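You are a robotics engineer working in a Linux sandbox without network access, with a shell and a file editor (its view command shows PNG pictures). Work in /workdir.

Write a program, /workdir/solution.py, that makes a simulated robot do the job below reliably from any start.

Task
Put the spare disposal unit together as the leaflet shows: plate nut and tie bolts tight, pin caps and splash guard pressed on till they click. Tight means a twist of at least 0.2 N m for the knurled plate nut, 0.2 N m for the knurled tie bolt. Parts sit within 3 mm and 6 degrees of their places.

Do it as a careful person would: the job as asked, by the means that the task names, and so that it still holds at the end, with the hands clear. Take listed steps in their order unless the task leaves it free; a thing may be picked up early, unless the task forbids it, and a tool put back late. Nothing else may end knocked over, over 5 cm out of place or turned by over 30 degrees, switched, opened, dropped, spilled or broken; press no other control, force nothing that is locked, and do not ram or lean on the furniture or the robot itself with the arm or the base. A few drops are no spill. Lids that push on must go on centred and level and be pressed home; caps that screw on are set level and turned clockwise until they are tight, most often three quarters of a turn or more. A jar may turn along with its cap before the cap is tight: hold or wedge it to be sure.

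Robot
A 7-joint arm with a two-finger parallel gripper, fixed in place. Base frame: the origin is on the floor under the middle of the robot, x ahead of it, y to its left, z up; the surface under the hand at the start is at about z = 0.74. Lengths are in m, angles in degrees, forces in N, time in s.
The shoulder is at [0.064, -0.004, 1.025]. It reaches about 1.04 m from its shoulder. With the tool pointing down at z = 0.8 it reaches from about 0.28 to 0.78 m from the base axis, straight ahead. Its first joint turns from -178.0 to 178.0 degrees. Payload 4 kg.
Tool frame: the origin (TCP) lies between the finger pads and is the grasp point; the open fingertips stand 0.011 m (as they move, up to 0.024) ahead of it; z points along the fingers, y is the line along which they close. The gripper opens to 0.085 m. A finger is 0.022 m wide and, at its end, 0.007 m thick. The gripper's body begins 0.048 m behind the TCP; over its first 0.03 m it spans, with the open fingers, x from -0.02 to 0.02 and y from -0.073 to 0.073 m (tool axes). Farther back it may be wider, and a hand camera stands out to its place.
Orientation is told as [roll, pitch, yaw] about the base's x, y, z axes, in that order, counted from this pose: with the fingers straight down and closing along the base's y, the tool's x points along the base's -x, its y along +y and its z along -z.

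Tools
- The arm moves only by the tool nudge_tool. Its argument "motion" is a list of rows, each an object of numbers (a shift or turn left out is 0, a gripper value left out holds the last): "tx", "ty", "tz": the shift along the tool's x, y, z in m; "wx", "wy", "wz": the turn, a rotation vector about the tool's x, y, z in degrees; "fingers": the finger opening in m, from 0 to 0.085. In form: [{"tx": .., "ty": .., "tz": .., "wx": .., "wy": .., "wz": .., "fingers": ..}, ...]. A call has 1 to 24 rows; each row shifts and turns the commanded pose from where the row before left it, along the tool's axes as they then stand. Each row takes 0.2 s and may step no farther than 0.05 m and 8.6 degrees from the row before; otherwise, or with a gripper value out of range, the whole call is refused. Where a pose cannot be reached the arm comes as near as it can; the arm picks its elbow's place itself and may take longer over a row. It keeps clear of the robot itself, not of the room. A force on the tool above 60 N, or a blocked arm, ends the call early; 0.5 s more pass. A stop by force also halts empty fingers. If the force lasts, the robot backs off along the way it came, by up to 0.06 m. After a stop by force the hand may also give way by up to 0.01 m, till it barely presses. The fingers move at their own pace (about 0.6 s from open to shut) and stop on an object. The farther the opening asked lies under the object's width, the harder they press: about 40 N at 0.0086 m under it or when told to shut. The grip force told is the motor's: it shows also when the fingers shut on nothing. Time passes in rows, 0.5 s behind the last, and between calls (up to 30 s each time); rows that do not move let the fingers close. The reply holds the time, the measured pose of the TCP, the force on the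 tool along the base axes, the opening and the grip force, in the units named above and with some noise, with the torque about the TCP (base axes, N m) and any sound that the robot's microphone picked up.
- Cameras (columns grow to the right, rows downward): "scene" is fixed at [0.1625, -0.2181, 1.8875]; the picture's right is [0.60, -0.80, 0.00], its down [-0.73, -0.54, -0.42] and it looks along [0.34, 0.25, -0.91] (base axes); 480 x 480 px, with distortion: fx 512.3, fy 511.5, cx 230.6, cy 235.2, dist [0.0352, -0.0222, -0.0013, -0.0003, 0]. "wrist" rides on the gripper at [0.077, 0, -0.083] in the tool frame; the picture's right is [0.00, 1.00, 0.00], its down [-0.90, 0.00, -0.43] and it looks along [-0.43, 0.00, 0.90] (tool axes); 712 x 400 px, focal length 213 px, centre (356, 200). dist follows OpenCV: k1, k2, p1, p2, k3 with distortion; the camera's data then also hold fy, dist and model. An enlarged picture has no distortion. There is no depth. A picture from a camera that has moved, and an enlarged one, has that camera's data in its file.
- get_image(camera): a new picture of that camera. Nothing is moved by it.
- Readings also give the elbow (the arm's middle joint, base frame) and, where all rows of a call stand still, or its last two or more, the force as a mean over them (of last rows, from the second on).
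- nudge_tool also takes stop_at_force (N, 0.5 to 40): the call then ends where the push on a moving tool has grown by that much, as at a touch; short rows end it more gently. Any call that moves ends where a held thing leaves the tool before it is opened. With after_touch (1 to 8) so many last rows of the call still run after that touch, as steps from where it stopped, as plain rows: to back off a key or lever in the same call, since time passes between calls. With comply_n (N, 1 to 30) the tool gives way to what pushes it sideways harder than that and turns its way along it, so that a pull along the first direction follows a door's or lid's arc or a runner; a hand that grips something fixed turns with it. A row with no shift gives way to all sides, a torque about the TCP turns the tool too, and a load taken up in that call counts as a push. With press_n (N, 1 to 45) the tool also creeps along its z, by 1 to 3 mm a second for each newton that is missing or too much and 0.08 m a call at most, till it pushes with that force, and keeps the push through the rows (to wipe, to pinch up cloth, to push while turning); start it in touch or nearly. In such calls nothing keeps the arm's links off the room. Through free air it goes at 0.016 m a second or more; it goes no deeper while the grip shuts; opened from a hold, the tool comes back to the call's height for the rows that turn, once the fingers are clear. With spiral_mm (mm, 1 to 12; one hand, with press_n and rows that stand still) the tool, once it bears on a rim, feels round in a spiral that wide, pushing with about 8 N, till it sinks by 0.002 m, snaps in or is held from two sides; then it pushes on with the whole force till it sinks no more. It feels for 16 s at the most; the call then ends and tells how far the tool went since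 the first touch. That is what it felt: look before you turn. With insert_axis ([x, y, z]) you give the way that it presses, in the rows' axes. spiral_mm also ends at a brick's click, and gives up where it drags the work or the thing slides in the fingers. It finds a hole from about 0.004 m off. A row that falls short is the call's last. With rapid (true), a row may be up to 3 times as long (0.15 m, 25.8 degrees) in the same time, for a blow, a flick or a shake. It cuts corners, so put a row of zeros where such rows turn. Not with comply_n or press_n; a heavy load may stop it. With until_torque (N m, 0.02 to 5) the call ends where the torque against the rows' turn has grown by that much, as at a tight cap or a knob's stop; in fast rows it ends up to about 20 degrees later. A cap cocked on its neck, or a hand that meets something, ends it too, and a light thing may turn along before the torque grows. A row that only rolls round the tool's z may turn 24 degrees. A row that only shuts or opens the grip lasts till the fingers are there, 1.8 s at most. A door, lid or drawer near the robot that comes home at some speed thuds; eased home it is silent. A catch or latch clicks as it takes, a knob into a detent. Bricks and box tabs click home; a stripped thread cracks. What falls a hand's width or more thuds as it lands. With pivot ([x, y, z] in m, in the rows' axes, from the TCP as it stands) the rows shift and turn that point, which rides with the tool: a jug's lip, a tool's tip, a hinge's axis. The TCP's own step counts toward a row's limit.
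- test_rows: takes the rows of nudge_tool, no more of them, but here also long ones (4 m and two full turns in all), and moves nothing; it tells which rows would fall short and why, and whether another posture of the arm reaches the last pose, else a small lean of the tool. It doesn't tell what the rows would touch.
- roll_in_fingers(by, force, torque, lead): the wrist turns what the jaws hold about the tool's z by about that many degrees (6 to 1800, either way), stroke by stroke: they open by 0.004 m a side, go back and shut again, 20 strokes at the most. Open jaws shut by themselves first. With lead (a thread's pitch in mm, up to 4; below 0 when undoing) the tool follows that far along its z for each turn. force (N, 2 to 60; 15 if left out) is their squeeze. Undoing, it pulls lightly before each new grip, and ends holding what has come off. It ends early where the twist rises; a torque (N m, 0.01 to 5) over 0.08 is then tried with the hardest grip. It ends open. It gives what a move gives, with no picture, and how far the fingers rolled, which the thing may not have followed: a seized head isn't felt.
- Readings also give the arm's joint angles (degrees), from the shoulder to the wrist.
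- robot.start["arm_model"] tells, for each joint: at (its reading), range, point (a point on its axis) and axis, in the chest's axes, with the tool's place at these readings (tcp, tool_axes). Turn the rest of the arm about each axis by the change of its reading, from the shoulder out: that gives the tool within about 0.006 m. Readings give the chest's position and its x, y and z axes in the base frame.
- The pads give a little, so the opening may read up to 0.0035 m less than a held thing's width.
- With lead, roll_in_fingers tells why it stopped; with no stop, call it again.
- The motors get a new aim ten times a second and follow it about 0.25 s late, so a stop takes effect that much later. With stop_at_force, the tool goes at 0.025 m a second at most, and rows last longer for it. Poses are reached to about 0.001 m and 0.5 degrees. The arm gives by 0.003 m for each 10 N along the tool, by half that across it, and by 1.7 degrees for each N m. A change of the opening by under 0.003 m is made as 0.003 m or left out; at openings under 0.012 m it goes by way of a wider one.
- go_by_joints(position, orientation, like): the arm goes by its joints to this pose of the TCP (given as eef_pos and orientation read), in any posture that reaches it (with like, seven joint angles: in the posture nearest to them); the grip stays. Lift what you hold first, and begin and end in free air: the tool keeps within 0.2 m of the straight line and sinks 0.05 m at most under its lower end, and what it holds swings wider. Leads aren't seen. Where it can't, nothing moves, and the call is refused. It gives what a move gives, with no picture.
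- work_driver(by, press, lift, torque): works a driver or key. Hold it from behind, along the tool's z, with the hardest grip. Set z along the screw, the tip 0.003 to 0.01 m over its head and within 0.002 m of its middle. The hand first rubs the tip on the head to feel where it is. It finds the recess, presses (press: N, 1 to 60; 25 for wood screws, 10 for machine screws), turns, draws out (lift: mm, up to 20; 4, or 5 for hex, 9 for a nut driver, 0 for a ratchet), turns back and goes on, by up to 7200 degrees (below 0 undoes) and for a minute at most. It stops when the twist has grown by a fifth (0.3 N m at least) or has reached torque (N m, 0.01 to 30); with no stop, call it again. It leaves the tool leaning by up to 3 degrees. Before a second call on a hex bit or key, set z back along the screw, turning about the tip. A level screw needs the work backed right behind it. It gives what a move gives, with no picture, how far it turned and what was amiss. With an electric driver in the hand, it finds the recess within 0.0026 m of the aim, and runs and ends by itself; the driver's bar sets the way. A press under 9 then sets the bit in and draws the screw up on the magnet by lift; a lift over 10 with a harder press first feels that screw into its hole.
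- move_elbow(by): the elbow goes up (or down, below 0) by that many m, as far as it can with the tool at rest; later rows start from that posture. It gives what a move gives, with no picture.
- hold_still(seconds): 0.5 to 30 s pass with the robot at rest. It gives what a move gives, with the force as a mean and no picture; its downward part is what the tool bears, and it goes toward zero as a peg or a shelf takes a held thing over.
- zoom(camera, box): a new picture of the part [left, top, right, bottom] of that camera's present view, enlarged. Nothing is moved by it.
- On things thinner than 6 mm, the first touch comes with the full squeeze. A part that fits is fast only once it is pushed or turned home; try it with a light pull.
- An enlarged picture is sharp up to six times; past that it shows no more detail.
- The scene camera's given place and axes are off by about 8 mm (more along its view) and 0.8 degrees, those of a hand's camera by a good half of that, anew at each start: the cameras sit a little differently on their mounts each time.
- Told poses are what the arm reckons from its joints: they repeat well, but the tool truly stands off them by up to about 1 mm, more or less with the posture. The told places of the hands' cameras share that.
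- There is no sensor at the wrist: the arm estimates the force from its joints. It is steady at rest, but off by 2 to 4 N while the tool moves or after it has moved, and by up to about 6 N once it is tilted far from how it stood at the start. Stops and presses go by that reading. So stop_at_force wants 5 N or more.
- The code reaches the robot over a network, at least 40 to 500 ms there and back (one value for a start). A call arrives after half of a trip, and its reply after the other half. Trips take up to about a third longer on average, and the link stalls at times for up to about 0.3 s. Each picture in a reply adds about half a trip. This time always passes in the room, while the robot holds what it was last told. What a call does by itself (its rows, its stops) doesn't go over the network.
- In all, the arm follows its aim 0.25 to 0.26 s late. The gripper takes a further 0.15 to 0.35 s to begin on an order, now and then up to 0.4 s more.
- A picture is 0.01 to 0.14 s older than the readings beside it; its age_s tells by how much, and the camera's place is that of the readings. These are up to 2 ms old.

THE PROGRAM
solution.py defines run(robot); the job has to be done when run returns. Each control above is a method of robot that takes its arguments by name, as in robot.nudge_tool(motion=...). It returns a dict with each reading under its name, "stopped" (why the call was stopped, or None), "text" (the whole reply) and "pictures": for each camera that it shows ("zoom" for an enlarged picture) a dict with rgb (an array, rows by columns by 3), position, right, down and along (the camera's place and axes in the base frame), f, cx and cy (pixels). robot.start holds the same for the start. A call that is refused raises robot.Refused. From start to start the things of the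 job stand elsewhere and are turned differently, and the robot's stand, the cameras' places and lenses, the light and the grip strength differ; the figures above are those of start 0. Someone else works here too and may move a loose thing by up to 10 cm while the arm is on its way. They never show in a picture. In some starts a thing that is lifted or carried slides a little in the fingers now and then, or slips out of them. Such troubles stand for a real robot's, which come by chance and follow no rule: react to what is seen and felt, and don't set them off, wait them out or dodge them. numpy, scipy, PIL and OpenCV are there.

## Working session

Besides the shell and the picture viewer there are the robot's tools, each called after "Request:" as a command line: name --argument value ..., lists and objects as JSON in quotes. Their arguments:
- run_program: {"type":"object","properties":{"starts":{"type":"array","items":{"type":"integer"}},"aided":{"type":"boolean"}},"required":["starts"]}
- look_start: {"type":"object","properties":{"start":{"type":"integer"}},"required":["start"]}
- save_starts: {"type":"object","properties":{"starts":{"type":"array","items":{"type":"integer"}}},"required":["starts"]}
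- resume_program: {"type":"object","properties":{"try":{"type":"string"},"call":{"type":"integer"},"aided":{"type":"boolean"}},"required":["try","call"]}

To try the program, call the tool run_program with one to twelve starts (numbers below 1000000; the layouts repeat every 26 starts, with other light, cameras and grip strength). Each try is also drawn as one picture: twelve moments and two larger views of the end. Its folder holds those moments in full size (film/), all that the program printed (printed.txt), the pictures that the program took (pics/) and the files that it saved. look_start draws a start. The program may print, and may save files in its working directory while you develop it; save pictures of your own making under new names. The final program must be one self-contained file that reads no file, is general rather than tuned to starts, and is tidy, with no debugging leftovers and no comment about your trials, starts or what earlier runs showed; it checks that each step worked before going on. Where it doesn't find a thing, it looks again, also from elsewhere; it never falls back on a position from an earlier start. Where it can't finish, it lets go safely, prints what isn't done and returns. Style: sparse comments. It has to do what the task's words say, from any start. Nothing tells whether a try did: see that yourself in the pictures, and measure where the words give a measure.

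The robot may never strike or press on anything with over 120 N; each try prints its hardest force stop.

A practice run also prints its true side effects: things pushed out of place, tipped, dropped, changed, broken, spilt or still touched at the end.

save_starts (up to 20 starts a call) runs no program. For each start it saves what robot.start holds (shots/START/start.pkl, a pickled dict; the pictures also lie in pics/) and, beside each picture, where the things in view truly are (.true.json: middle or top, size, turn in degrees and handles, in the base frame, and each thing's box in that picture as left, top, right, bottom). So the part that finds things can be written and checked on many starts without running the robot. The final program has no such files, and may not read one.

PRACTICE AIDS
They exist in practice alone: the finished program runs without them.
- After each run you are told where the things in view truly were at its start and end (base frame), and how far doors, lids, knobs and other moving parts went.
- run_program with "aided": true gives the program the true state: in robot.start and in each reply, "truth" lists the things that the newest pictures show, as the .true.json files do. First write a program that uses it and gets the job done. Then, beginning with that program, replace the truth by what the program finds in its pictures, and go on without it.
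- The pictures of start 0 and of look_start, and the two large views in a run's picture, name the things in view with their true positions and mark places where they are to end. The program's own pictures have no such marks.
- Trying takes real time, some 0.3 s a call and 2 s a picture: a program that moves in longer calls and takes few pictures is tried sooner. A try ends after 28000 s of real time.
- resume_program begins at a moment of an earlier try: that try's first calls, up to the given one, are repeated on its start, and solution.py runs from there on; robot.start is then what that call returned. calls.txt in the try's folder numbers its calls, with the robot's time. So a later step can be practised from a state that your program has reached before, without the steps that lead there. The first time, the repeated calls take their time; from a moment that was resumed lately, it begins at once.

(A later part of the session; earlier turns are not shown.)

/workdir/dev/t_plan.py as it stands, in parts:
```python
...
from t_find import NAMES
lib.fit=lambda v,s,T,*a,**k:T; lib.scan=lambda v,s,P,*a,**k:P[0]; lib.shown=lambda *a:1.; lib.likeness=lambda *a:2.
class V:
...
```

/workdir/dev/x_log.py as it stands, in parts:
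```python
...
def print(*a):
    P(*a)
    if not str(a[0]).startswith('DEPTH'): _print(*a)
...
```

Request:
run_program --starts '[2,7,9,12,18,19]' --aided true

```text
start 2: the program ran to its end; ended at 566 s after 223 calls; force stops 0; side effects: none; picture: runs/013_start2/film.png
truly, at the start (base frame, m): shaft seal middle [0.5, 0.37, 0.744], turned -166.0 degrees; turning plate middle [0.602, 0.393, 0.751], turned 68.0 degrees; swivel lug middle [0.497, 0.51, 0.745], turned 12.0 degrees; swivel lug middle [0.57, 0.294, 0.745], turned 169.0 degrees; slotted ring middle [0.612, 0.589, 0.757], turned -117.0 degrees; green gasket middle [0.76, 0.44, 0.755], turned -90.0 degrees; black hopper middle [0.887, -0.046, 0.783], turned 59.0 degrees; mounting ring middle [0.552, -0.266, 0.744], turned -3.0 degrees; knurled plate nut middle [0.66, 0.023, 0.75], turned 74.0 degrees; splash guard middle [0.691, -0.313, 0.748], turned -16.0 degrees; red pin cap middle [0.519, 0.116, 0.745], turned -44.0 degrees; red pin cap middle [0.516, 0.424, 0.745], turned -106.0 degrees; knurled tie bolt middle [0.675, -0.049, 0.748], turned 65.0 degrees; knurled tie bolt middle [0.509, 0.261, 0.748], turned -166.0 degrees; knurled tie bolt middle [0.702, -0.187, 0.748], turned 43.0 degrees; bolt block middle [0.53, -0.05, 0.76], turned -90.0 degrees
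truly, at the end (base frame, m): turning plate middle [0.676, 0.15, 0.844], turned 101.0 degrees; swivel lug middle [0.639, 0.303, 0.745], turned -54.0 degrees; swivel lug middle [0.605, 0.268, 0.745], turned 60.0 degrees; slotted ring middle [0.612, 0.589, 0.757], turned -117.0 degrees; green gasket middle [0.76, 0.44, 0.755], turned -90.0 degrees; black hopper middle [0.887, -0.046, 0.783], turned 59.0 degrees; mounting ring middle [0.552, -0.266, 0.744], turned -3.0 degrees; knurled plate nut middle [0.675, 0.15, 0.859], turned 74.0 degrees; splash guard middle [0.691, -0.313, 0.748], turned -16.0 degrees; red pin cap middle [0.519, 0.116, 0.745], turned -44.0 degrees; red pin cap middle [0.516, 0.424, 0.745], turned -106.0 degrees; knurled tie bolt middle [0.675, -0.049, 0.748], turned 65.0 degrees; knurled tie bolt middle [0.509, 0.261, 0.748], turned -166.0 degrees; knurled tie bolt middle [0.702, -0.187, 0.748], turned 43.0 degrees; disposal unit motor middle [0.661, 0.145, 0.802], turned -90.0 degrees; ring rest middle [0.76, 0.44, 0.746], turned -90.0 degrees
Stopped, as it is not where it was. Not done: install the swivel lug, install the pin cap, install the slotted ring, install the gasket, install the hopper, install the tie bolt, tighten the tie bolt, install the mounting ring, install the splash guard.

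start 7: the program ran to its end; ended at 566 s after 387 calls; force stops 0; side effects: none; picture: runs/013_start7/film.png
truly, at the start (base frame, m): shaft seal middle [0.43, 0.124, 0.744], turned 80.0 degrees; turning plate middle [0.51, 0.209, 0.751], turned -92.0 degrees; swivel lug middle [0.377, 0.043, 0.745], turned -95.0 degrees; swivel lug middle [0.429, 0.073, 0.745], turned -174.0 degrees; slotted ring middle [0.5, 0.412, 0.757], turned -9.0 degrees; green gasket middle [0.65, 0.287, 0.755], turned -94.0 degrees; black hopper middle [0.764, -0.16, 0.783], turned 103.0 degrees; mounting ring middle [0.496, -0.41, 0.744], turned 6.0 degrees; knurled plate nut middle [0.415, 0.177, 0.75], turned 134.0 degrees; splash guard middle [0.716, -0.398, 0.748], turned -65.0 degrees; red pin cap middle [0.409, 0.439, 0.745], turned -60.0 degrees; red pin cap middle [0.418, 0.255, 0.745], turned -35.0 degrees; knurled tie bolt middle [0.379, -0.35, 0.748], turned 67.0 degrees; knurled tie bolt middle [0.42, -0.04, 0.748], turned 127.0 degrees; knurled tie bolt middle [0.534, -0.297, 0.748], turned 166.0 degrees; bolt block middle [0.43, -0.2, 0.76], turned -90.0 degrees
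truly, at the end (base frame, m): shaft seal middle [0.575, 0.0, 0.829], turned 81.0 degrees; turning plate middle [0.51, 0.209, 0.751], turned -92.0 degrees; swivel lug middle [0.377, 0.043, 0.745], turned -95.0 degrees; swivel lug middle [0.429, 0.073, 0.745], turned -174.0 degrees; slotted ring middle [0.5, 0.412, 0.757], turned -9.0 degrees; green gasket middle [0.65, 0.287, 0.755], turned -94.0 degrees; black hopper middle [0.764, -0.16, 0.783], turned 103.0 degrees; mounting ring middle [0.496, -0.41, 0.744], turned 6.0 degrees; knurled plate nut middle [0.415, 0.177, 0.75], turned 134.0 degrees; splash guard middle [0.716, -0.398, 0.748], turned -65.0 degrees; red pin cap middle [0.409, 0.439, 0.745], turned -60.0 degrees; red pin cap middle [0.418, 0.255, 0.745], turned -35.0 degrees; knurled tie bolt middle [0.379, -0.35, 0.748], turned 67.0 degrees; knurled tie bolt middle [0.42, -0.04, 0.748], turned 127.0 degrees; knurled tie bolt middle [0.534, -0.297, 0.748], turned 166.0 degrees; disposal unit motor middle [0.562, -0.005, 0.802], turned -90.0 degrees
Stopped, as it is not where it was. Not done: install the shaft seal, install the turning plate, install the plate nut, tighten the plate nut, install the swivel lug, install the pin cap, install the slotted ring, install the gasket, install the hopper, install the tie bolt, tighten the tie bolt, install the mounting ring, install the splash guard.

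start 9: the program ran to its end; ended at 1002 s after 435 calls; force stops 0; side effects: none; picture: runs/013_start9/film.png
truly, at the start (base frame, m): shaft seal middle [0.573, 0.191, 0.744], turned -129.0 degrees; turning plate middle [0.468, 0.128, 0.751], turned -1.0 degrees; swivel lug middle [0.515, 0.21, 0.745], turned 80.0 degrees; swivel lug middle [0.461, 0.0, 0.745], turned -169.0 degrees; slotted ring middle [0.586, 0.497, 0.757], turned 0.0 degrees; green gasket middle [0.635, 0.33, 0.755], turned -60.0 degrees; black hopper middle [0.783, -0.178, 0.783], turned 7.0 degrees; mounting ring middle [0.507, -0.379, 0.744], turned -97.0 degrees; knurled plate nut middle [0.463, 0.374, 0.75], turned -2.0 degrees; splash guard middle [0.669, -0.345, 0.748], turned -68.0 degrees; red pin cap middle [0.43, 0.414, 0.745], turned -115.0 degrees; red pin cap middle [0.525, 0.38, 0.745], turned -98.0 degrees; knurled tie bolt middle [0.503, 0.015, 0.748], turned 175.0 degrees; knurled tie bolt middle [0.457, -0.388, 0.752], turned -2.0 degrees; knurled tie bolt middle [0.405, -0.311, 0.748], turned 166.0 degrees; bolt block middle [0.48, -0.15, 0.76], turned -90.0 degrees
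truly, at the end (base frame, m): turning plate middle [0.625, 0.05, 0.844], turned -90.0 degrees; swivel lug middle [0.626, 0.019, 0.842], turned -90.0 degrees; slotted ring middle [0.625, 0.05, 0.842], turned -45.0 degrees; green gasket middle [0.625, 0.05, 0.848], turned -74.0 degrees; black hopper middle [0.633, 0.038, 0.894], turned 30.0 degrees; mounting ring middle [0.507, -0.379, 0.744], turned -97.0 degrees; knurled plate nut middle [0.625, 0.05, 0.859], turned -59.0 degrees; splash guard middle [0.669, -0.345, 0.748], turned -68.0 degrees; red pin cap middle [0.625, 0.019, 0.853], turned -125.0 degrees; knurled tie bolt middle [0.482, -0.15, 0.79], turned 165.0 degrees; knurled tie bolt middle [0.545, 0.219, 0.748], turned -31.0 degrees; knurled tie bolt middle [0.7, 0.181, 0.748], turned 16.0 degrees; disposal unit motor middle [0.611, 0.045, 0.802], turned -90.0 degrees; leaflet middle [0.892, 0.32, 0.873], turned -90.0 degrees; ring rest middle [0.634, 0.33, 0.746], turned -60.0 degrees; bolt block middle [0.48, -0.149, 0.76], turned -90.0 degrees
Stopped, as it is not where it was. Not done: install the tie bolt, tighten the tie bolt, install the mounting ring, install the splash guard.

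start 12: the program ran to its end; ended at 750 s after 341 calls; force stops 0; side effects: none; picture: runs/013_start12/film.png
truly, at the start (base frame, m): shaft seal middle [0.371, -0.054, 0.744], turned -93.0 degrees; turning plate middle [0.403, 0.069, 0.751], turned 177.0 degrees; swivel lug middle [0.441, 0.212, 0.745], turned -55.0 degrees; swivel lug middle [0.382, 0.328, 0.745], turned -110.0 degrees; slotted ring middle [0.465, 0.453, 0.757], turned -79.0 degrees; green gasket middle [0.62, 0.342, 0.755], turned -82.0 degrees; black hopper middle [0.576, -0.092, 0.783], turned -179.0 degrees; mounting ring middle [0.434, -0.292, 0.744], turned -98.0 degrees; knurled plate nut middle [0.498, 0.339, 0.75], turned 117.0 degrees; splash guard middle [0.781, -0.249, 0.748], turned 2.0 degrees; red pin cap middle [0.682, 0.181, 0.745], turned -76.0 degrees; red pin cap middle [0.597, 0.516, 0.745], turned 64.0 degrees; knurled tie bolt middle [0.553, -0.251, 0.748], turned -8.0 degrees; knurled tie bolt middle [0.428, -0.307, 0.752], turned 135.0 degrees; knurled tie bolt middle [0.749, -0.042, 0.748], turned 177.0 degrees; disposal unit motor middle [0.561, 0.095, 0.802], turned -90.0 degrees
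truly, at the end (base frame, m): black hopper middle [0.582, 0.112, 0.894], turned 150.0 degrees; mounting ring middle [0.435, -0.292, 0.744], turned -98.0 degrees; splash guard middle [0.781, -0.249, 0.748], turned 2.0 degrees; knurled tie bolt middle [0.614, 0.186, 0.88], turned 34.0 degrees; knurled tie bolt middle [0.623, -0.251, 0.748], turned -179.0 degrees; knurled tie bolt middle [0.666, -0.161, 0.748], turned -175.0 degrees; bolt block middle [0.43, -0.1, 0.76], turned -90.0 degrees; disposal unit motor middle [0.561, 0.095, 0.802], turned -90.0 degrees
Stopped, as a move was refused (it found no way there; nothing moved). Not done: install the tie bolt, tighten the tie bolt, install the mounting ring, install the splash guard.

start 18: the program ran to its end; ended at 1 s after 2 calls; force stops 0; side effects: none; picture: runs/013_start18/film.png
truly, at the start (base frame, m): shaft seal middle [0.023, 0.618, 0.744], turned 44.0 degrees; turning plate middle [0.21, 0.427, 0.751], turned 82.0 degrees; swivel lug middle [0.404, 0.621, 0.745], turned 50.0 degrees; swivel lug middle [0.144, 0.577, 0.745], turned 96.0 degrees; slotted ring middle [0.001, 0.753, 0.757], turned -151.0 degrees; green gasket middle [0.178, 0.807, 0.755], turned -36.0 degrees; black hopper middle [0.494, 0.398, 0.783], turned 139.0 degrees; mounting ring middle [0.597, 0.187, 0.744], turned -78.0 degrees; knurled plate nut middle [0.251, 0.62, 0.75], turned 136.0 degrees; splash guard middle [0.751, 0.327, 0.748], turned 177.0 degrees; red pin cap middle [0.191, 0.603, 0.745], turned 148.0 degrees; red pin cap middle [0.072, 0.61, 0.745], turned -143.0 degrees; knurled tie bolt middle [0.474, 0.147, 0.748], turned -127.0 degrees; knurled tie bolt middle [0.535, 0.197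, 0.752], turned -101.0 degrees; knurled tie bolt middle [0.314, 0.314, 0.748], turned -152.0 degrees
truly, at the end (base frame, m): shaft seal middle [0.023, 0.618, 0.744], turned 44.0 degrees; turning plate middle [0.21, 0.427, 0.751], turned 82.0 degrees; swivel lug middle [0.404, 0.621, 0.745], turned 50.0 degrees; swivel lug middle [0.144, 0.577, 0.745], turned 96.0 degrees; slotted ring middle [0.001, 0.753, 0.757], turned -151.0 degrees; green gasket middle [0.178, 0.807, 0.755], turned -36.0 degrees; black hopper middle [0.494, 0.398, 0.783], turned 139.0 degrees; mounting ring middle [0.597, 0.187, 0.744], turned -78.0 degrees; knurled plate nut middle [0.251, 0.62, 0.75], turned 136.0 degrees; splash guard middle [0.751, 0.327, 0.748], turned 177.0 degrees; red pin cap middle [0.191, 0.603, 0.745], turned 148.0 degrees; red pin cap middle [0.072, 0.61, 0.745], turned -143.0 degrees; knurled tie bolt middle [0.474, 0.147, 0.748], turned -127.0 degrees; knurled tie bolt middle [0.535, 0.197, 0.752], turned -101.0 degrees; knurled tie bolt middle [0.314, 0.314, 0.748], turned -152.0 degrees
Stopped, as a move was refused (it found no way there; nothing moved). Not done: install the shaft seal, install the turning plate, install the plate nut, tighten the plate nut, install the swivel lug, install the pin cap, install the slotted ring, install the gasket, install the hopper, install the tie bolt, tighten the tie bolt, install the mounting ring, install the splash guard.

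start 19: the program ran to its end; ended at 94 s after 35 calls; force stops 0; side effects: none; picture: runs/013_start19/film.png
truly, at the start (base frame, m): shaft seal middle [0.273, 0.402, 0.744], turned -50.0 degrees; turning plate middle [0.316, 0.494, 0.751], turned -88.0 degrees; swivel lug middle [0.301, 0.661, 0.745], turned 86.0 degrees; swivel lug middle [0.518, 0.418, 0.745], turned 1.0 degrees; slotted ring middle [0.333, 0.796, 0.757], turned 113.0 degrees; green gasket middle [0.503, 0.63, 0.755], turned -93.0 degrees; black hopper middle [0.588, 0.115, 0.783], turned -9.0 degrees; mounting ring middle [0.346, -0.056, 0.744], turned 111.0 degrees; knurled plate nut middle [0.575, 0.283, 0.75], turned -109.0 degrees; splash guard middle [0.517, -0.07, 0.748], turned 170.0 degrees; red pin cap middle [0.234, 0.691, 0.745], turned -36.0 degrees; red pin cap middle [0.366, 0.643, 0.745], turned -102.0 degrees; knurled tie bolt middle [0.353, 0.144, 0.748], turned 150.0 degrees; knurled tie bolt middle [0.421, 0.464, 0.748], turned -100.0 degrees; knurled tie bolt middle [0.236, -0.019, 0.748], turned -17.0 degrees; disposal unit motor middle [0.411, 0.345, 0.802], turned -90.0 degrees
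truly, at the end (base frame, m): shaft seal middle [0.273, 0.402, 0.744], turned -50.0 degrees; turning plate middle [0.316, 0.494, 0.751], turned -88.0 degrees; swivel lug middle [0.301, 0.661, 0.745], turned 86.0 degrees; swivel lug middle [0.518, 0.418, 0.745], turned 1.0 degrees; slotted ring middle [0.333, 0.796, 0.757], turned 113.0 degrees; green gasket middle [0.503, 0.63, 0.755], turned -93.0 degrees; black hopper middle [0.588, 0.115, 0.783], turned -9.0 degrees; mounting ring middle [0.346, -0.056, 0.744], turned 111.0 degrees; splash guard middle [0.517, -0.07, 0.748], turned 170.0 degrees; red pin cap middle [0.234, 0.691, 0.745], turned -36.0 degrees; red pin cap middle [0.366, 0.643, 0.745], turned -102.0 degrees; knurled tie bolt middle [0.353, 0.144, 0.748], turned 150.0 degrees; knurled tie bolt middle [0.421, 0.464, 0.748], turned -100.0 degrees; knurled tie bolt middle [0.236, -0.019, 0.748], turned -17.0 degrees; disposal unit motor middle [0.411, 0.345, 0.802], turned -90.0 degrees; bolt block middle [0.28, 0.15, 0.76], turned -90.0 degrees
Stopped, as a move was refused (it found no way there; nothing moved). Not done: install the shaft seal, install the turning plate, install the plate nut, tighten the plate nut, install the swivel lug, install the pin cap, install the slotted ring, install the gasket, install the hopper, install the tie bolt, tighten the tie bolt, install the mounting ring, install the splash guard.
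```

```bash
cd /workdir/dev; sed -i 's/lib.likeness=lambda \*a:2\./lib.likeness=lib.colour_share=lambda *a:2./' t_plan.py
cat > tr.sh <<'E'
#!/bin/sh
# tr.sh run [lines before] [max troubles] [skip]
python - "$@" <<'P'
import sys,re
a=sys.argv[1:];L=open(f'/workdir/runs/{a[0]}/out.txt').read().split('\n');b=int(a[1]) if len(a)>1 else 5;m=int(a[2]) if len(a)>2 else 2;k=int(a[3]) if len(a)>3 else 0
I=[i for i,l in enumerate(L) if ('TROUBLE' in l or 'REFUSED' in l or 'Traceback' in l) and 'TROUBLE' not in L[i-1] and 'REFUSED' not in L[i-1]]
print('>>',a[0],len(I),'troubles');last=-1
for i in I[k:k+m]:
    for l in L[max(last+1,i-b):i+1]:
        l=re.sub(r" tool d=.*? r=",' r=',l);l=re.sub(r"\{'stop_at_force': (\d+)\}",r'sf\1',l);print(re.sub(r' +',' ',l)[:200])
    last=i;print('--')
P
E
chmod +x tr.sh; ./tr.sh 013_start18 3; ./tr.sh 013_start19 4; ./tr.sh 013_start7 9 1; ./tr.sh 013_start2 5 3; tail -1 ../runs/013_start18/calls.txt | cut -c1-400; tail -1 ../runs/013_start19/calls.txt | cut -c1-400
```

```text
>> 013_start18 1 troubles
 REFUSED go_by_joints it found no way there; nothing moved
--
>> 013_start19 1 troubles
 #32 t=62 2 rows -> [417.3 336.1 940.3] F[-1.6, 0.5, -0.2] w=85.1/0 j3=-0 j7=-34 
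 calib [ 0.48 -7.5 8.14] [-0.04 -0. -0.17] [425.25 349.91 740.02] tilt 0.0 yaw -90.2
 stock 1.4s gasket[504 630 755] rack[504 630 746] missing ['hopper', 'block', 'guard', 'ring', 'mount', 'plate', 'bolt', 'nut', 'seal', 'cap', 'lug']
 stock 62.0s leaflet[674 632 870] hopper[604 135 783] block[279 150 760] guard[517 -70 748] ring[333 796 758] mount[346 -55 744] plate[316 493 751] bolt[353 144 748] bolt[420 465 748] nut[575 282 750]
 REFUSED go_by_joints it found no way there; nothing moved
--
>> 013_start7 6 troubles
 fit#37 confirm seal [430.42 124.05 740.11] tilt 0.0 yaw -0.0 d=[-0.19 0.06 0.11] r=[0. 0. 0.] ag=0.87 n=274 err=[0.4 0. 0.4]
 #38 t=106 2 rows -> [430.4 124. 797.5] F[1.0, -0.8, -0.2] w=40.4/0 j3=-1 j7=40 
 #39 t=108 7 rows sf8 -> [430.1 123.9 764.8] F[-1.7, -1.9, 1.4] w=40.4/0 j3=-1 j7=40 
 #40 t=110 1 rows f=21.0 -> [430.1 123.9 765. ] F[-1.6, -2.0, 1.2] w=26.8/31 j3=-1 j7=40 
 #41 t=111 4 rows -> [430.4 124.6 810.2] F[-0.1, -1.7, -3.6] w=26.8/31 j3=-2 j7=40 
 #42 t=113 5 rows -> [430. 124. 924.8] F[0.0, 0.0, -1.3] w=26.8/31 j3=-3 j7=40 
 #43 t=115 go_by_joints -> [575.1 -0.2 925.1] F[-1.1, 0.3, -1.3] w=26.8/31 j3=0 j7=45 
 #44 t=116 2 rows -> [574.8 -0.6 901. ] F[0.5, -0.2, -1.5] w=26.8/31 j3=-0 j7=45 
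 #45 t=118 1 rows f=26.0 -> [574.7 -0.6 900.9] F[0.5, -0.2, -1.4] w=26.0/0 j3=-0 j7=45 
 TROUBLE in install it slipped out of the fingers
--
>> 013_start2 6 troubles
 #169 t=472 2 rows -> [674.5 182.4 883.7] F[-0.3, -0.8, -2.3] w=27.2/32 j3=4 j7=-104 
 #170 t=474 11 rows sf8 -> [674.5 182.7 879.9] F[-2.2, -0.3, -0.9] w=27.2/33 j3=4 j7=-104 stopped in row 7 (force) STOP 
 #171 t=476 9 rows sf12 -> [675. 183.1 879.9] F[-1.7, -0.3, -1.6] w=27.2/32 j3=4 j7=-104 stopped in row 7 (force) STOP 
 #172 t=479 9 rows sf16 -> [674.8 182.8 879.8] F[-1.5, -0.8, -1.6] w=27.2/33 j3=4 j7=-104 stopped in row 8 (force) STOP 
DEPTH lug [ 0.14 0.33 16.58]
 TROUBLE in install it does not go into its place
--
 plan lug [605. 269. 740.] tilt 0.0 yaw 60.0 pick lean 0 q=[ 26. 57. 0. 69. -0. 55. -146.] place lean 0 q=[ 16. 54. 0. 53. 0. 72. -106.] 0.0s
 #179 t=492 4 rows f=36.8 -> [603.9 268.3 865.7] F[2.2, -1.7, -1.5] w=37.3/0 j3=2 j7=-147 
 #180 t=493 go_by_joints -> [604.9 269.3 865. ] F[1.2, -0.6, -1.3] w=37.3/0 j3=1 j7=-146 
 #181 t=494 3 rows -> [605.5 269.1 810.4] F[1.0, -0.1, -0.3] w=37.3/0 j3=1 j7=-145 
 fit#182 confirm lug [604.98 268.54 739.77] tilt 0.0 yaw 59.9 d=[-0.02 0.14 -0.23] r=[-0. -0. 0.15] ag=0.96 n=148 err=[-0. 0.5 -0.3]
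 TROUBLE in install it is not where it was
--
 #190 t=508 7 rows sf8 -> [498.1 510.5 765. ] F[0.7, 1.0, -1.8] w=37.3/0 j3=-2 j7=-37 
 #191 t=509 1 rows f=17.8 -> [497.9 510.2 765.4] F[0.7, 1.5, -1.8] w=27.2/33 j3=-2 j7=-37 
 #192 t=511 4 rows -> [497.4 510.9 810.2] F[2.4, 0.1, -1.9] w=27.2/33 j3=-2 j7=-37 
 #193 t=512 5 rows -> [497.9 510.2 924.6] F[-0.6, -0.7, -2.2] w=27.2/33 j3=-1 j7=-37 
 #194 t=516 go_by_joints -> [641.7 295.2 924.9] F[1.6, -2.3, -1.8] w=17.3/0 j3=0 j7=-83 heard: thud| stopped: the held thing left the tool; the commanded pose is now the measured one STOP thud
 TROUBLE in install a move fell short (the held thing left the tool; the commanded pose is now the measured one)
--
1 1.3 s nudge_tool
34 94.3 s nudge_tool
```

```bash
cd /workdir/dev; grep -E 'plate|tighten|roll' ../runs/013_start2/out.txt | sed -e 's/ tool d=.* r=/ r=/; s/  */ /g' | cut -c1-190 | sed -n 3,17p; ./tr.sh 013_start9 3 3;  ./tr.sh 013_start12 3 3; grep -h -c 'left the tool' ../runs/013*/out.txt
```

```text
 stock 59.9s leaflet[922 469 870] hopper[887 -45 783] block[530 -51 760] guard[ 691 -312 748] ring[612 591 758] mount[ 552 -267 744] plate[603 393 751] bolt[ 705 -188 746] bolt[512 263 749] 
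== install plate (call 54, real 165)
 plan plate [602.54 393.11 740. ] tilt 0.0 yaw 68.0 pick lean 0 q=[36. 65. 0. 48. 0. 67. 25.] place lean 0 q=[14. 53. 0. 56. -0. 71. 69.] 0.1s
 fit#58 confirm plate [602.32 392.46 739.79] tilt 0.0 yaw 68.1 d=[-0.21 -0.05 -0.21] r=[-0. -0. -0.08] ag=0.82 n=466 err=[ 0.3 -0.5 -0.1]
 fit#66 check_grasp plate [675.88 151.8 875.64] tilt 0.4 yaw 84.9 d=[-0.16 -0.28 -0.31] r=[ 0.21 0.35 -0.63] ag=0.66 n=369 err=[-0.1 -0.3 0.8]
 fit#66 check_grasp plate [675.83 151.58 875.35] tilt 0.2 yaw 85.0 d=[-0.15 0. -0.1 ] r=[ 0.02 0.19 -0.71] ag=0.66 n=369 err=[-0.2 -0.5 0.5]
 fit#68 check_grasp plate [675.46 150.05 867.71] tilt 0.3 yaw 90.5 d=[-0.1 -0.09 0.05] r=[ 0.09 0.15 -0.1 ] ag=0.68 n=369 err=[0.5 0. 0.9]
 fit#68 check_grasp plate [675.46 150.06 867.72] tilt 0.3 yaw 90.5 d=[-0.1 -0.08 0.06] r=[ 0.09 0.16 -0.11] ag=0.68 n=369 err=[0.5 0. 0.9]
DEPTH plate [ 0.38 -0.02 0.36]
 fit#74 inspect plate [675.66 150.52 833.22] tilt 0.2 yaw 90.5 d=[-0.04 0.18 -0.14] r=[ 0.18 -0.1 -0.11] ag=0.71 n=434 err=[-0.3 0.5 0.4]
== tighten nut (call 94, real 214)
 #99 t=245 roll_in_fingers {'by': 1800, 'torque': 0.35, 'lead': 1.5} -> [675.9 150.5 886.8] F[1.2, 0.3, -2.0] w=38.3/0 j3=35 j7=-163 fingers rolled: 900.0| strokes: 6 
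 #100 t=305 roll_in_fingers {'by': 1800, 'torque': 0.35, 'lead': 1.5} -> [675.1 150.4 884.4] F[0.6, -0.4, -1.3] w=38.3/0 j3=35 j7=-164 fingers rolled: 720.0| strokes: 5 
 #101 t=389 roll_in_fingers {'by': 1800, 'torque': 0.35, 'lead': 1.5} -> [675.4 149.9 883.2] F[2.4, -1.4, -2.1] w=38.9/0 j3=10 j7=-55 fingers rolled: 591.0| strokes: 8| stopped: the twist at
 fit#119 sight plate [676.12 150.73 833.38] tilt 0.2 yaw 90.5 d=[-0.03 -0.02 0.04] r=[-0. -0. -0.] ag=0.61 n=404 err=[0.2 0.7 0.5]
>> 013_start9 9 troubles
 #131 t=433 7 rows sf8 -> [515.2 211. 765.6] F[-1.2, 0.4, 1.7] w=37.3/0 j3=-2 j7=54 
 #132 t=434 1 rows f=17.8 -> [515.2 211. 765.9] F[-1.1, 0.5, 1.9] w=26.7/34 j3=-2 j7=54 
 #133 t=436 4 rows -> [514.9 211. 811.1] F[-1.4, 0.7, -0.9] w=17.2/0 j3=-2 j7=54 stopped in row 4: the held thing left the tool; the commanded pose is now the measured one STOP 
 TROUBLE in install a move fell short (stopped in row 4: the held thing left the tool; the commanded pose is now the measured one)
--
 #311 t=728 go_by_joints -> [ 479.4 -147.8 945. ] F[-1.4, 0.8, -0.7] w=34.7/0 j3=0 j7=-26 
 #312 t=729 3 rows -> [ 479. -148.3 908.7] F[-3.1, 0.0, -0.2] w=34.7/0 j3=1 j7=-26 
 fit#313 confirm bolt [ 486.47 -151.58 764.71] tilt 1.2 yaw 59.9 d=[ 1.11 -0.45 0.01] r=[ 0.5 0.72 -0.01] ag=0.19 n=178 err=[ 3.7 -1.2 18.7]
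 TROUBLE in install it is not where it was
--
 #364 t=841 24 rows sf8 -> [659.3 144.7 940.1] F[1.2, 3.9, 5.3] w=24.8/37 j3=7 j7=56 
 #365 t=844 9 rows sf8 -> [660.5 145.6 924.8] F[2.1, 8.0, 6.8] w=24.8/37 j3=7 j7=55 
DEPTH bolt [2.15 2.69 4.85]
 TROUBLE in install the hand has no room there
--
>> 013_start12 7 troubles
 #256 t=596 1 rows f=16.0 -> [753.6 -0.5 768.5] F[-0.3, 1.2, -1.5] w=24.9/42 j3=2 j7=-109 
 #257 t=597 4 rows -> [753.2 -0.4 814.2] F[-0.5, 0.4, -1.9] w=24.9/42 j3=3 j7=-107 
 #258 t=599 3 rows -> [752.5 -0.6 864.9] F[-0.8, 1.0, -1.4] w=24.9/42 j3=3 j7=-104 
 REFUSED go_by_joints it found no way there; nothing moved
--
 #271 t=620 1 rows f=16.0 -> [666. -74.1 769.8] F[-1.0, -0.4, -1.8] w=24.9/42 j3=4 j7=-108 
 #272 t=622 4 rows -> [666.3 -73.9 815.4] F[0.1, 1.3, -3.2] w=24.9/42 j3=4 j7=-105 
 #273 t=624 5 rows -> [666.3 -74.3 925.4] F[-1.1, 1.1, -2.4] w=24.9/42 j3=2 j7=-100 
 REFUSED go_by_joints it found no way there; nothing moved
--
 #274 t=625 4 rows -> [665.8 -74. 965.5] F[-0.2, 2.9, -2.8] w=24.9/42 j3=3 j7=-98 
== set_down (call 274, real 744)
 #275 t=627 go_by_joints -> [ 662.9 -109.4 908.6] F[-0.7, 0.1, -5.3] w=14.0/0 j3=2 j7=-98 heard: thud| stopped: the held thing left the tool; the commanded pose is now the measured one STOP thud
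 TROUBLE in set_down a move fell short (the held thing left the tool; the commanded pose is now the measured one)
--
3
0
0
2
0
2
```

```bash
cd /workdir && ls && ls src dev && wc -l src/*.py && cat src/a_geometry.py src/b_parts.py
```

```text
dev
mont.py
pics
runs
shots
solution.py
src
start0
dev:
X0.npy
ba0.py
bolts.pkl
build.sh
cal8.pkl
ed.py
exp1.py
exp2.py
lib.py
meas.py
meas2.py
meas3.py
t1.py
t2.py
t_find.py
t_leaf.py
t_plan.py
tr.sh
x_cal.py
x_log.py
x_survey.py

src:
a_geometry.py
b_parts.py
c_fit.py
d_find.py
e_arm.py
f_bench.py
g_hand.py
h_job.py
  185 src/a_geometry.py
  154 src/b_parts.py
  193 src/c_fit.py
  159 src/d_find.py
  159 src/e_arm.py
  236 src/f_bench.py
  274 src/g_hand.py
  103 src/h_job.py
 1463 total
"""Puts the spare disposal unit together. Lengths are in mm and angles in degrees."""
import contextlib
import itertools
import math
from collections import defaultdict, namedtuple
from functools import cached_property

import cv2
import numpy as np
from scipy import ndimage
from scipy.spatial.transform import Rotation

UP = np.array([0.0, 0.0, 1.0])
DOWN = np.diag([-1.0, 1.0, -1.0])


# ---------------------------------------------------------------- poses

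def rot(vector):
    return cv2.Rodrigues(np.radians(np.asarray(vector, float)))[0]


def rotz(angle):
    return rot([0, 0, angle])


def rotvec(R):
    return Rotation.from_matrix(R).as_rotvec(degrees=True)


def pose(p=(0, 0, 0), R=np.eye(3)):
    T = np.eye(4)
    T[:3, :3], T[:3, 3] = R, p
    return T


def inv(T):
    return pose(-T[:3, :3].T @ T[:3, 3], T[:3, :3].T)


def apply(T, points):
    return np.asarray(points, float) @ T[:3, :3].T + T[:3, 3]


def shifted(T, by):
    return pose(T[:3, 3] + by, T[:3, :3])


def raised(T, by):
    return shifted(T, by * UP)


def unit(v):
    return v / (np.linalg.norm(v, axis=-1, keepdims=True) + 1e-12)


def bearing(v):
    return math.degrees(math.atan2(v[1], v[0]))


def polar(radius, angle, z=0.0):
    return np.array([radius * math.cos(math.radians(angle)), radius * math.sin(math.radians(angle)), z])


def wrap(angle, period=360.0):
    return (angle + period / 2) % period - period / 2


def tilt_of(T):
    return math.degrees(math.acos(np.clip(T[2, 2], -1, 1)))


def apart(A, B):
    """Level distance between two poses."""
    return float(np.linalg.norm(A[:2, 3] - B[:2, 3]))


# ---------------------------------------------------------------- shapes

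class Shape:
    """Upright tubes and boxes, and the edges that a camera sees on them."""

    def __init__(self, spacing):
        self.spacing = spacing
        self.points, self.tangents = np.zeros((0, 3)), np.zeros((0, 3))
        self.tubes, self.boxes, self.barrels = [], [], []

    def add(self, points, tangents):
        self.points = np.vstack([self.points, points])
        self.tangents = np.vstack([self.tangents, tangents])
        return self

    def count(self, length, least):
        return max(least, int(length / self.spacing))

    def circle(self, r, z, at=(0, 0)):
        a = np.linspace(0, 2 * np.pi, self.count(6.3 * r, 16), endpoint=False)
        return self.add(np.c_[at[0] + r * np.cos(a), at[1] + r * np.sin(a), z + 0 * a],
                        np.c_[-np.sin(a), np.cos(a), 0 * a])

    def line(self, a, b):
        a, b = np.asarray(a, float), np.asarray(b, float)
        n = self.count(np.linalg.norm(b - a), 2)
        return self.add(a + np.outer((np.arange(n) + 0.5) / n, b - a), np.tile(unit(b - a), (n, 1)))

    def tube(self, r0, r1, z0, z1, at=(0, 0), rims=True):
        self.tubes.append((np.array([at[0], at[1]], float), r0, r1, z0, z1))
        self.barrels.append((np.array([at[0], at[1]], float), r1, z0, z1))
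        if rims:
            for r, z in itertools.product((r0, r1) if r0 else (r1,), (z0, z1)):
                self.circle(r, z, at)
        return self

    def bevelled(self, r0, r1, z0, z1, inner=0.0, outer=0.0):
        """A tube whose inner and outer edges are chamfered."""
        self.tube(r0 + inner, r1, z0 + outer, z1 - outer, rims=False)
        self.tubes.append((np.zeros(2), r0 + inner, r1 - outer, z0, z1))
        self.tubes.append((np.zeros(2), r0, r1 - outer, z0 + inner, z1 - inner))
        rims = {(r1, z0 + outer), (r1, z1 - outer), (r1 - outer, z1)}
        if r0:
            rims |= {(r0, z0 + inner), (r0, z1 - inner), (r0 + inner, z1)}
        for r, z in sorted(rims):
            self.circle(r, z)
        return self

    def box(self, x, y, z, turn=0.0, edges=True, lean=0.0):
        R = rotz(turn) @ rot([-lean, 0, 0])
        low, high = np.array([x, y, z], float).T
        self.boxes.append((R, low, high))
        if edges:
            for a, b in itertools.combinations(itertools.product(x, y, z), 2):
                if sum(p != q for p, q in zip(a, b)) == 1:
                    self.line(R @ a, R @ b)
        return self

    @cached_property
    def ball(self):
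        """Middle and radius of a ball that holds the solids."""
        corners = [np.r_[at, 0] + polar(r, a, z) for at, _, r, *ends in self.tubes for z in ends
                   for a in range(0, 360, 45)]
        corners += [R @ c for R, low, high in self.boxes for c in itertools.product(*zip(low, high))]
        middle = (np.min(corners, axis=0) + np.max(corners, axis=0)) / 2
        return middle, np.linalg.norm(corners - middle, axis=1).max()

    def edges(self, eye):
        """Edge points and tangents, with the outlines of the barrels as seen from the eye."""
        points, tangents = [self.points], [self.tangents]
        for at, r, z0, z1 in self.barrels:
            away = eye[:2] - at
            spread = math.degrees(math.acos(min(1.0, r / (np.linalg.norm(away) + 1e-9))))
            n = self.count(z1 - z0, 2)
            for side in (-spread, spread) if spread > 15 else ():
                foot = at + polar(r, bearing(away) + side)[:2]
                points.append(np.c_[np.tile(foot, (n, 1)), z0 + (np.arange(n) + 0.5) / n * (z1 - z0)])
                tangents.append(np.tile(UP, (n, 1)))
        return np.vstack(points), np.vstack(tangents)

    def hides(self, points, eye, grow):
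        """Which points the solids, grown by that much, hide from the eye."""
        ray = eye - points + 1e-9
        hidden = np.zeros(len(points), bool)
        for at, r0, r1, z0, z1 in self.tubes:
            t = np.sort((np.array([[z0 - grow], [z1 + grow]]) - points[:, 2]) / ray[:, 2], axis=0).clip(0, 1)
            p, d = points[:, :2] - at, ray[:, :2]
            nearest = np.clip(-(p * d).sum(1) / (d * d).sum(1), t[0], t[1])
            near, a, b = (np.linalg.norm(p + d * s[:, None], axis=1) for s in (nearest, t[0], t[1]))
            hidden |= (t[1] > t[0]) & (near < r1 + grow) & (np.maximum(a, b) > (r0 - grow if r0 else -1))
        for R, low, high in self.boxes:
            p, d = points @ R, ray @ R + 1e-9
            a, b = (low - grow - p) / d, (high + grow - p) / d
            hidden |= np.minimum(a, b).max(1).clip(0, 1) < np.maximum(a, b).min(1).clip(0, 1)
        return hidden

    def distance(self, points):
        """Signed distance of each point from the solids."""
        gaps = []
        for at, r0, r1, z0, z1 in self.tubes:
            r = np.linalg.norm(points[:, :2] - at, axis=1)
            gaps.append(np.c_[np.maximum(r - r1, r0 - r) if r0 else r - r1,
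                              np.maximum(points[:, 2] - z1, z0 - points[:, 2])])
        for R, low, high in self.boxes:
            gaps.append(np.maximum(low - points @ R, points @ R - high))
        return np.min([np.linalg.norm(g.clip(0), axis=1) + g.max(1).clip(None, 0) for g in gaps], axis=0)


# ---------------------------------------------------------------- the parts

TABLE = 740.0
EARS = (30, 150, 270)
EAR_RADIUS = 80.0
PIN_RADIUS = 31.0


def motor_shape():
    s = Shape(2.5).tube(52, 61.6, 0, 103.4, rims=False).tube(53.5, 61.6, 100, 105, rims=False)
    s.tube(0, 60, 0, 86.2, rims=False).box((50, 96), (-17, 17), (52, 86), -30, edges=False)
    s.barrels.clear()
    s.tube(0, 4.95, 86, 121, rims=False)
    s.circle(61.55, 105).circle(53.47, 105).circle(52, 103.35).circle(52, 86.35).circle(4, 122)
    for ear in EARS:
        R = rotz(ear)
        s.box((61, 88.9), (-9.85, 9.85), (88.1, 105), ear).circle(3.7, 105, polar(EAR_RADIUS, ear))
        for side in (1, -1):
            s.box((64.75, 72), sorted((3.75 * side, 9.85 * side)), (105, 119), ear, edges=False)
            s.box((64.75, 72), sorted((6.2 * side, 9.85 * side)), (105, 123.8), ear, edges=False)
            prong = [(3.75 * side, 105), (3.75 * side, 119), (6.2 * side, 123.8), (9.85 * side, 123.8),
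                     (9.85 * side, 105)]
            for a, b in zip(prong, prong[1:]):
                s.line(R @ (64.75, *a), R @ (72, *a))
                for x in (64.75, 72):
                    s.line(R @ (x, *a), R @ (x, *b))
    return s


def plate_shape():
    s = Shape(2.0).tube(5.3, 44.7, 0, 4, rims=False).tube(6.2, 14, 3, 15, rims=False)
    s.circle(44.7, 0.3).circle(44.6, 4).circle(14, 4).circle(13.9, 15).circle(6.25, 15)
    for side in (0, 180):
        s.tube(0, 2.95, 4, 21.2, polar(PIN_RADIUS, side), rims=False).circle(2.15, 22, polar(PIN_RADIUS, side))
        for dot in range(50, 131, 20):
            s.circle(2, 4, polar(36.1, side + dot))
    return s


def nut_shape():
    s = Shape(1.0).tube(0, 12.5, 0, 17.5, rims=False).tube(0, 10.8, 0, 20, rims=False)
    s.barrels = [(np.zeros(2), 12.95, 1, 17.5)]
    return s.circle(12.6, 0.5).circle(12.7, 17.8).circle(10.8, 20)


def slotted_shape():
    s = Shape(2.5).bevelled(47.5, 51.45, 0, 35, 0.6, 0.6)
    s.spacing = 5.0
    for slot, r in itertools.product(range(0, 360, 15), (47.3, 51.55)):
        corners = [rotz(slot) @ (r, y, z) for y, z in ((-1.8, 9), (1.8, 9), (1.8, 26), (-1.8, 26), (-1.8, 9))]
        for a, b in zip(corners, corners[1:]):
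            s.line(a, b)
    return s


def hopper_shape():
    s = Shape(2.5).tube(52.3, 60.75, 0, 50, rims=False).tube(38.2, 60.75, 48, 54, rims=False)
    s.tube(38.2, 42.95, 53, 85.7, rims=False)
    s.circle(60.75, 0.2).circle(60.75, 54).circle(42.95, 54).circle(42.85, 85.7).circle(38.2, 85.7)
    for ear in EARS:
        s.box((59.7, 90.85), (-10.7, 10.7), (48, 54), ear).circle(3.85, 54, polar(EAR_RADIUS, ear))
        s.box((60, 71), (-2.7, 2.7), (0, 48), ear)
    return s


def guard_shape():
    s = Shape(2.5).tube(43.3, 48.45, 0.3, 15.6, rims=False).tube(21, 48, 11, 16, rims=False)
    s.barrels.pop()
    s.circle(48.45, 0.3).circle(48.45, 15.6).circle(21, 16).circle(21, 11)
    for slit, y in itertools.product(range(0, 360, 45), (-0.7, 0.7)):
        s.line(rotz(slit) @ (23, y, 16), rotz(slit) @ (40, y, 16))
    return s


def bolt_shape():
    s = Shape(1.5).tube(0, 3, 1, 68, rims=False).circle(2, 0).circle(3, 1).tube(0, 7, 68, 74)
    return s.tube(0, 12.35, 74, 86.7).tube(0, 11, 80, 88, rims=False).circle(11, 88)


def block_shape():
    s = Shape(3.0).box((-85, 85), (-25, 25), (0, 40))
    for x in (-60, 0, 60):
        s.circle(3.7, 40, (x, 0))
    return s


def leaflet_shape():
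    s, R = Shape(6.0), rot([-30, 0, 0])
    s.box((-215, 215), (0, 12), (0, 308), edges=False, lean=30)
    for depth in (30, 60, 90, 120):
        s.box((-215, 215), (depth, 165), (0, 1.7 * depth), edges=False)
    for height in (0, 97, 186, 308):
        s.line(R @ (-215, 0, height), R @ (215, 0, height))
    for x in (-215, 215):
        s.line((x, 0, 0), R @ (x, 0, 308))
    return s


SHAPES = {
    "motor": motor_shape(),
    "seal": Shape(1.2).bevelled(5.35, 15, 0, 8, 1, 0.6),
    "plate": plate_shape(),
    "nut": nut_shape(),
    "lug": Shape(1.0).box((-6.45, 6.45), (-13.4, 13.4), (0.1, 9.85)).circle(3.5, 9.85),
    "cap": Shape(0.8).bevelled(0, 7, 0, 11, 0, 0.9),
    "ring": slotted_shape(),
    "gasket": Shape(2.5).tube(52, 62, 0.5, 5.2),
    "hopper": hopper_shape(),
    "bolt": bolt_shape(),
    "mount": Shape(2.5).bevelled(43.65, 55.6, 0, 9, 1, 0),
    "guard": guard_shape(),
    "block": block_shape(),
    "rack": Shape(5.0).tube(0, 80, 0, 12),
    "leaflet": leaflet_shape(),
}
HEAD = Shape(1.5).tube(0, 12.35, 74, 88)
OUTLET = Shape(1.5).tube(0, 14, 62, 88, rims=False).tube(0, 16.5, 88, 96)
OUTLET_PLACE = pose([0, 0, 69], rotz(-30) @ rot([0, 90, 0]))


# ---------------------------------------------------------------- the hand

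MOUNT = pose([76.9, 0, -82.9], rot([-20, -20, 88.37]))


def finger_tip(opening):
    """How far the fingertips stand ahead of the TCP; they swing on links."""
    return math.sqrt(57.5 ** 2 - (opening / 2 - 5.7) ** 2) - 33.1


def finger_shape(opening):
    s, y, tip = Shape(3.0), opening / 2, finger_tip(opening)
    for side in (0, 180):
        s.box((-11, 11), (y, y + 8), (tip - 38, tip - 3.5), side, edges=False)
        s.box((-8.7, 8.7), (y, y + 8), (tip - 38, tip), side, edges=False)
        s.box((-8, 8), (y + 4, y + 15), (tip - 38, tip - 7), side, edges=False)
        s.box((-20, 20), (y + 2, y + 34), (tip - 90, tip - 38), side, edges=False)
    return s


def hand_balls(opening):
    """Balls (x, y, z, radius) that make up the hand, in the tool's frame."""
    y, tip = opening / 2, finger_tip(opening)
    finger = [(x, y + out, tip - up, 0) for x in (-11, -5.5, 0, 5.5, 11) for out in (0, 7.5)
              for up in (0, 6, 14, 24, 36)]
    finger += [(x, y + 7.5, tip - up, 5) for x in (-3, 3) for up in (13, 20, 28, 36)]
    for x in (-8, 8):
        finger += [(x, y + 8, tip - 45, 10), (x, y + 25, tip - 51, 11), (x, y / 2 + 43, tip / 2 - 63, 14),
                   (x, 60, -75, 15), (x, y / 2 + 10, tip / 2 - 62, 14)]
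    body = [(0, 0, -100, 42), (0, 0, -135, 45), (82, 0, -95, 32), (50, 0, -120, 20)]
    body += [(0, 0, -back, 55) for back in (180, 225, 270, 310)]
    return np.vstack([finger, np.array(finger) * [1, -1, 1, 1], body])
```

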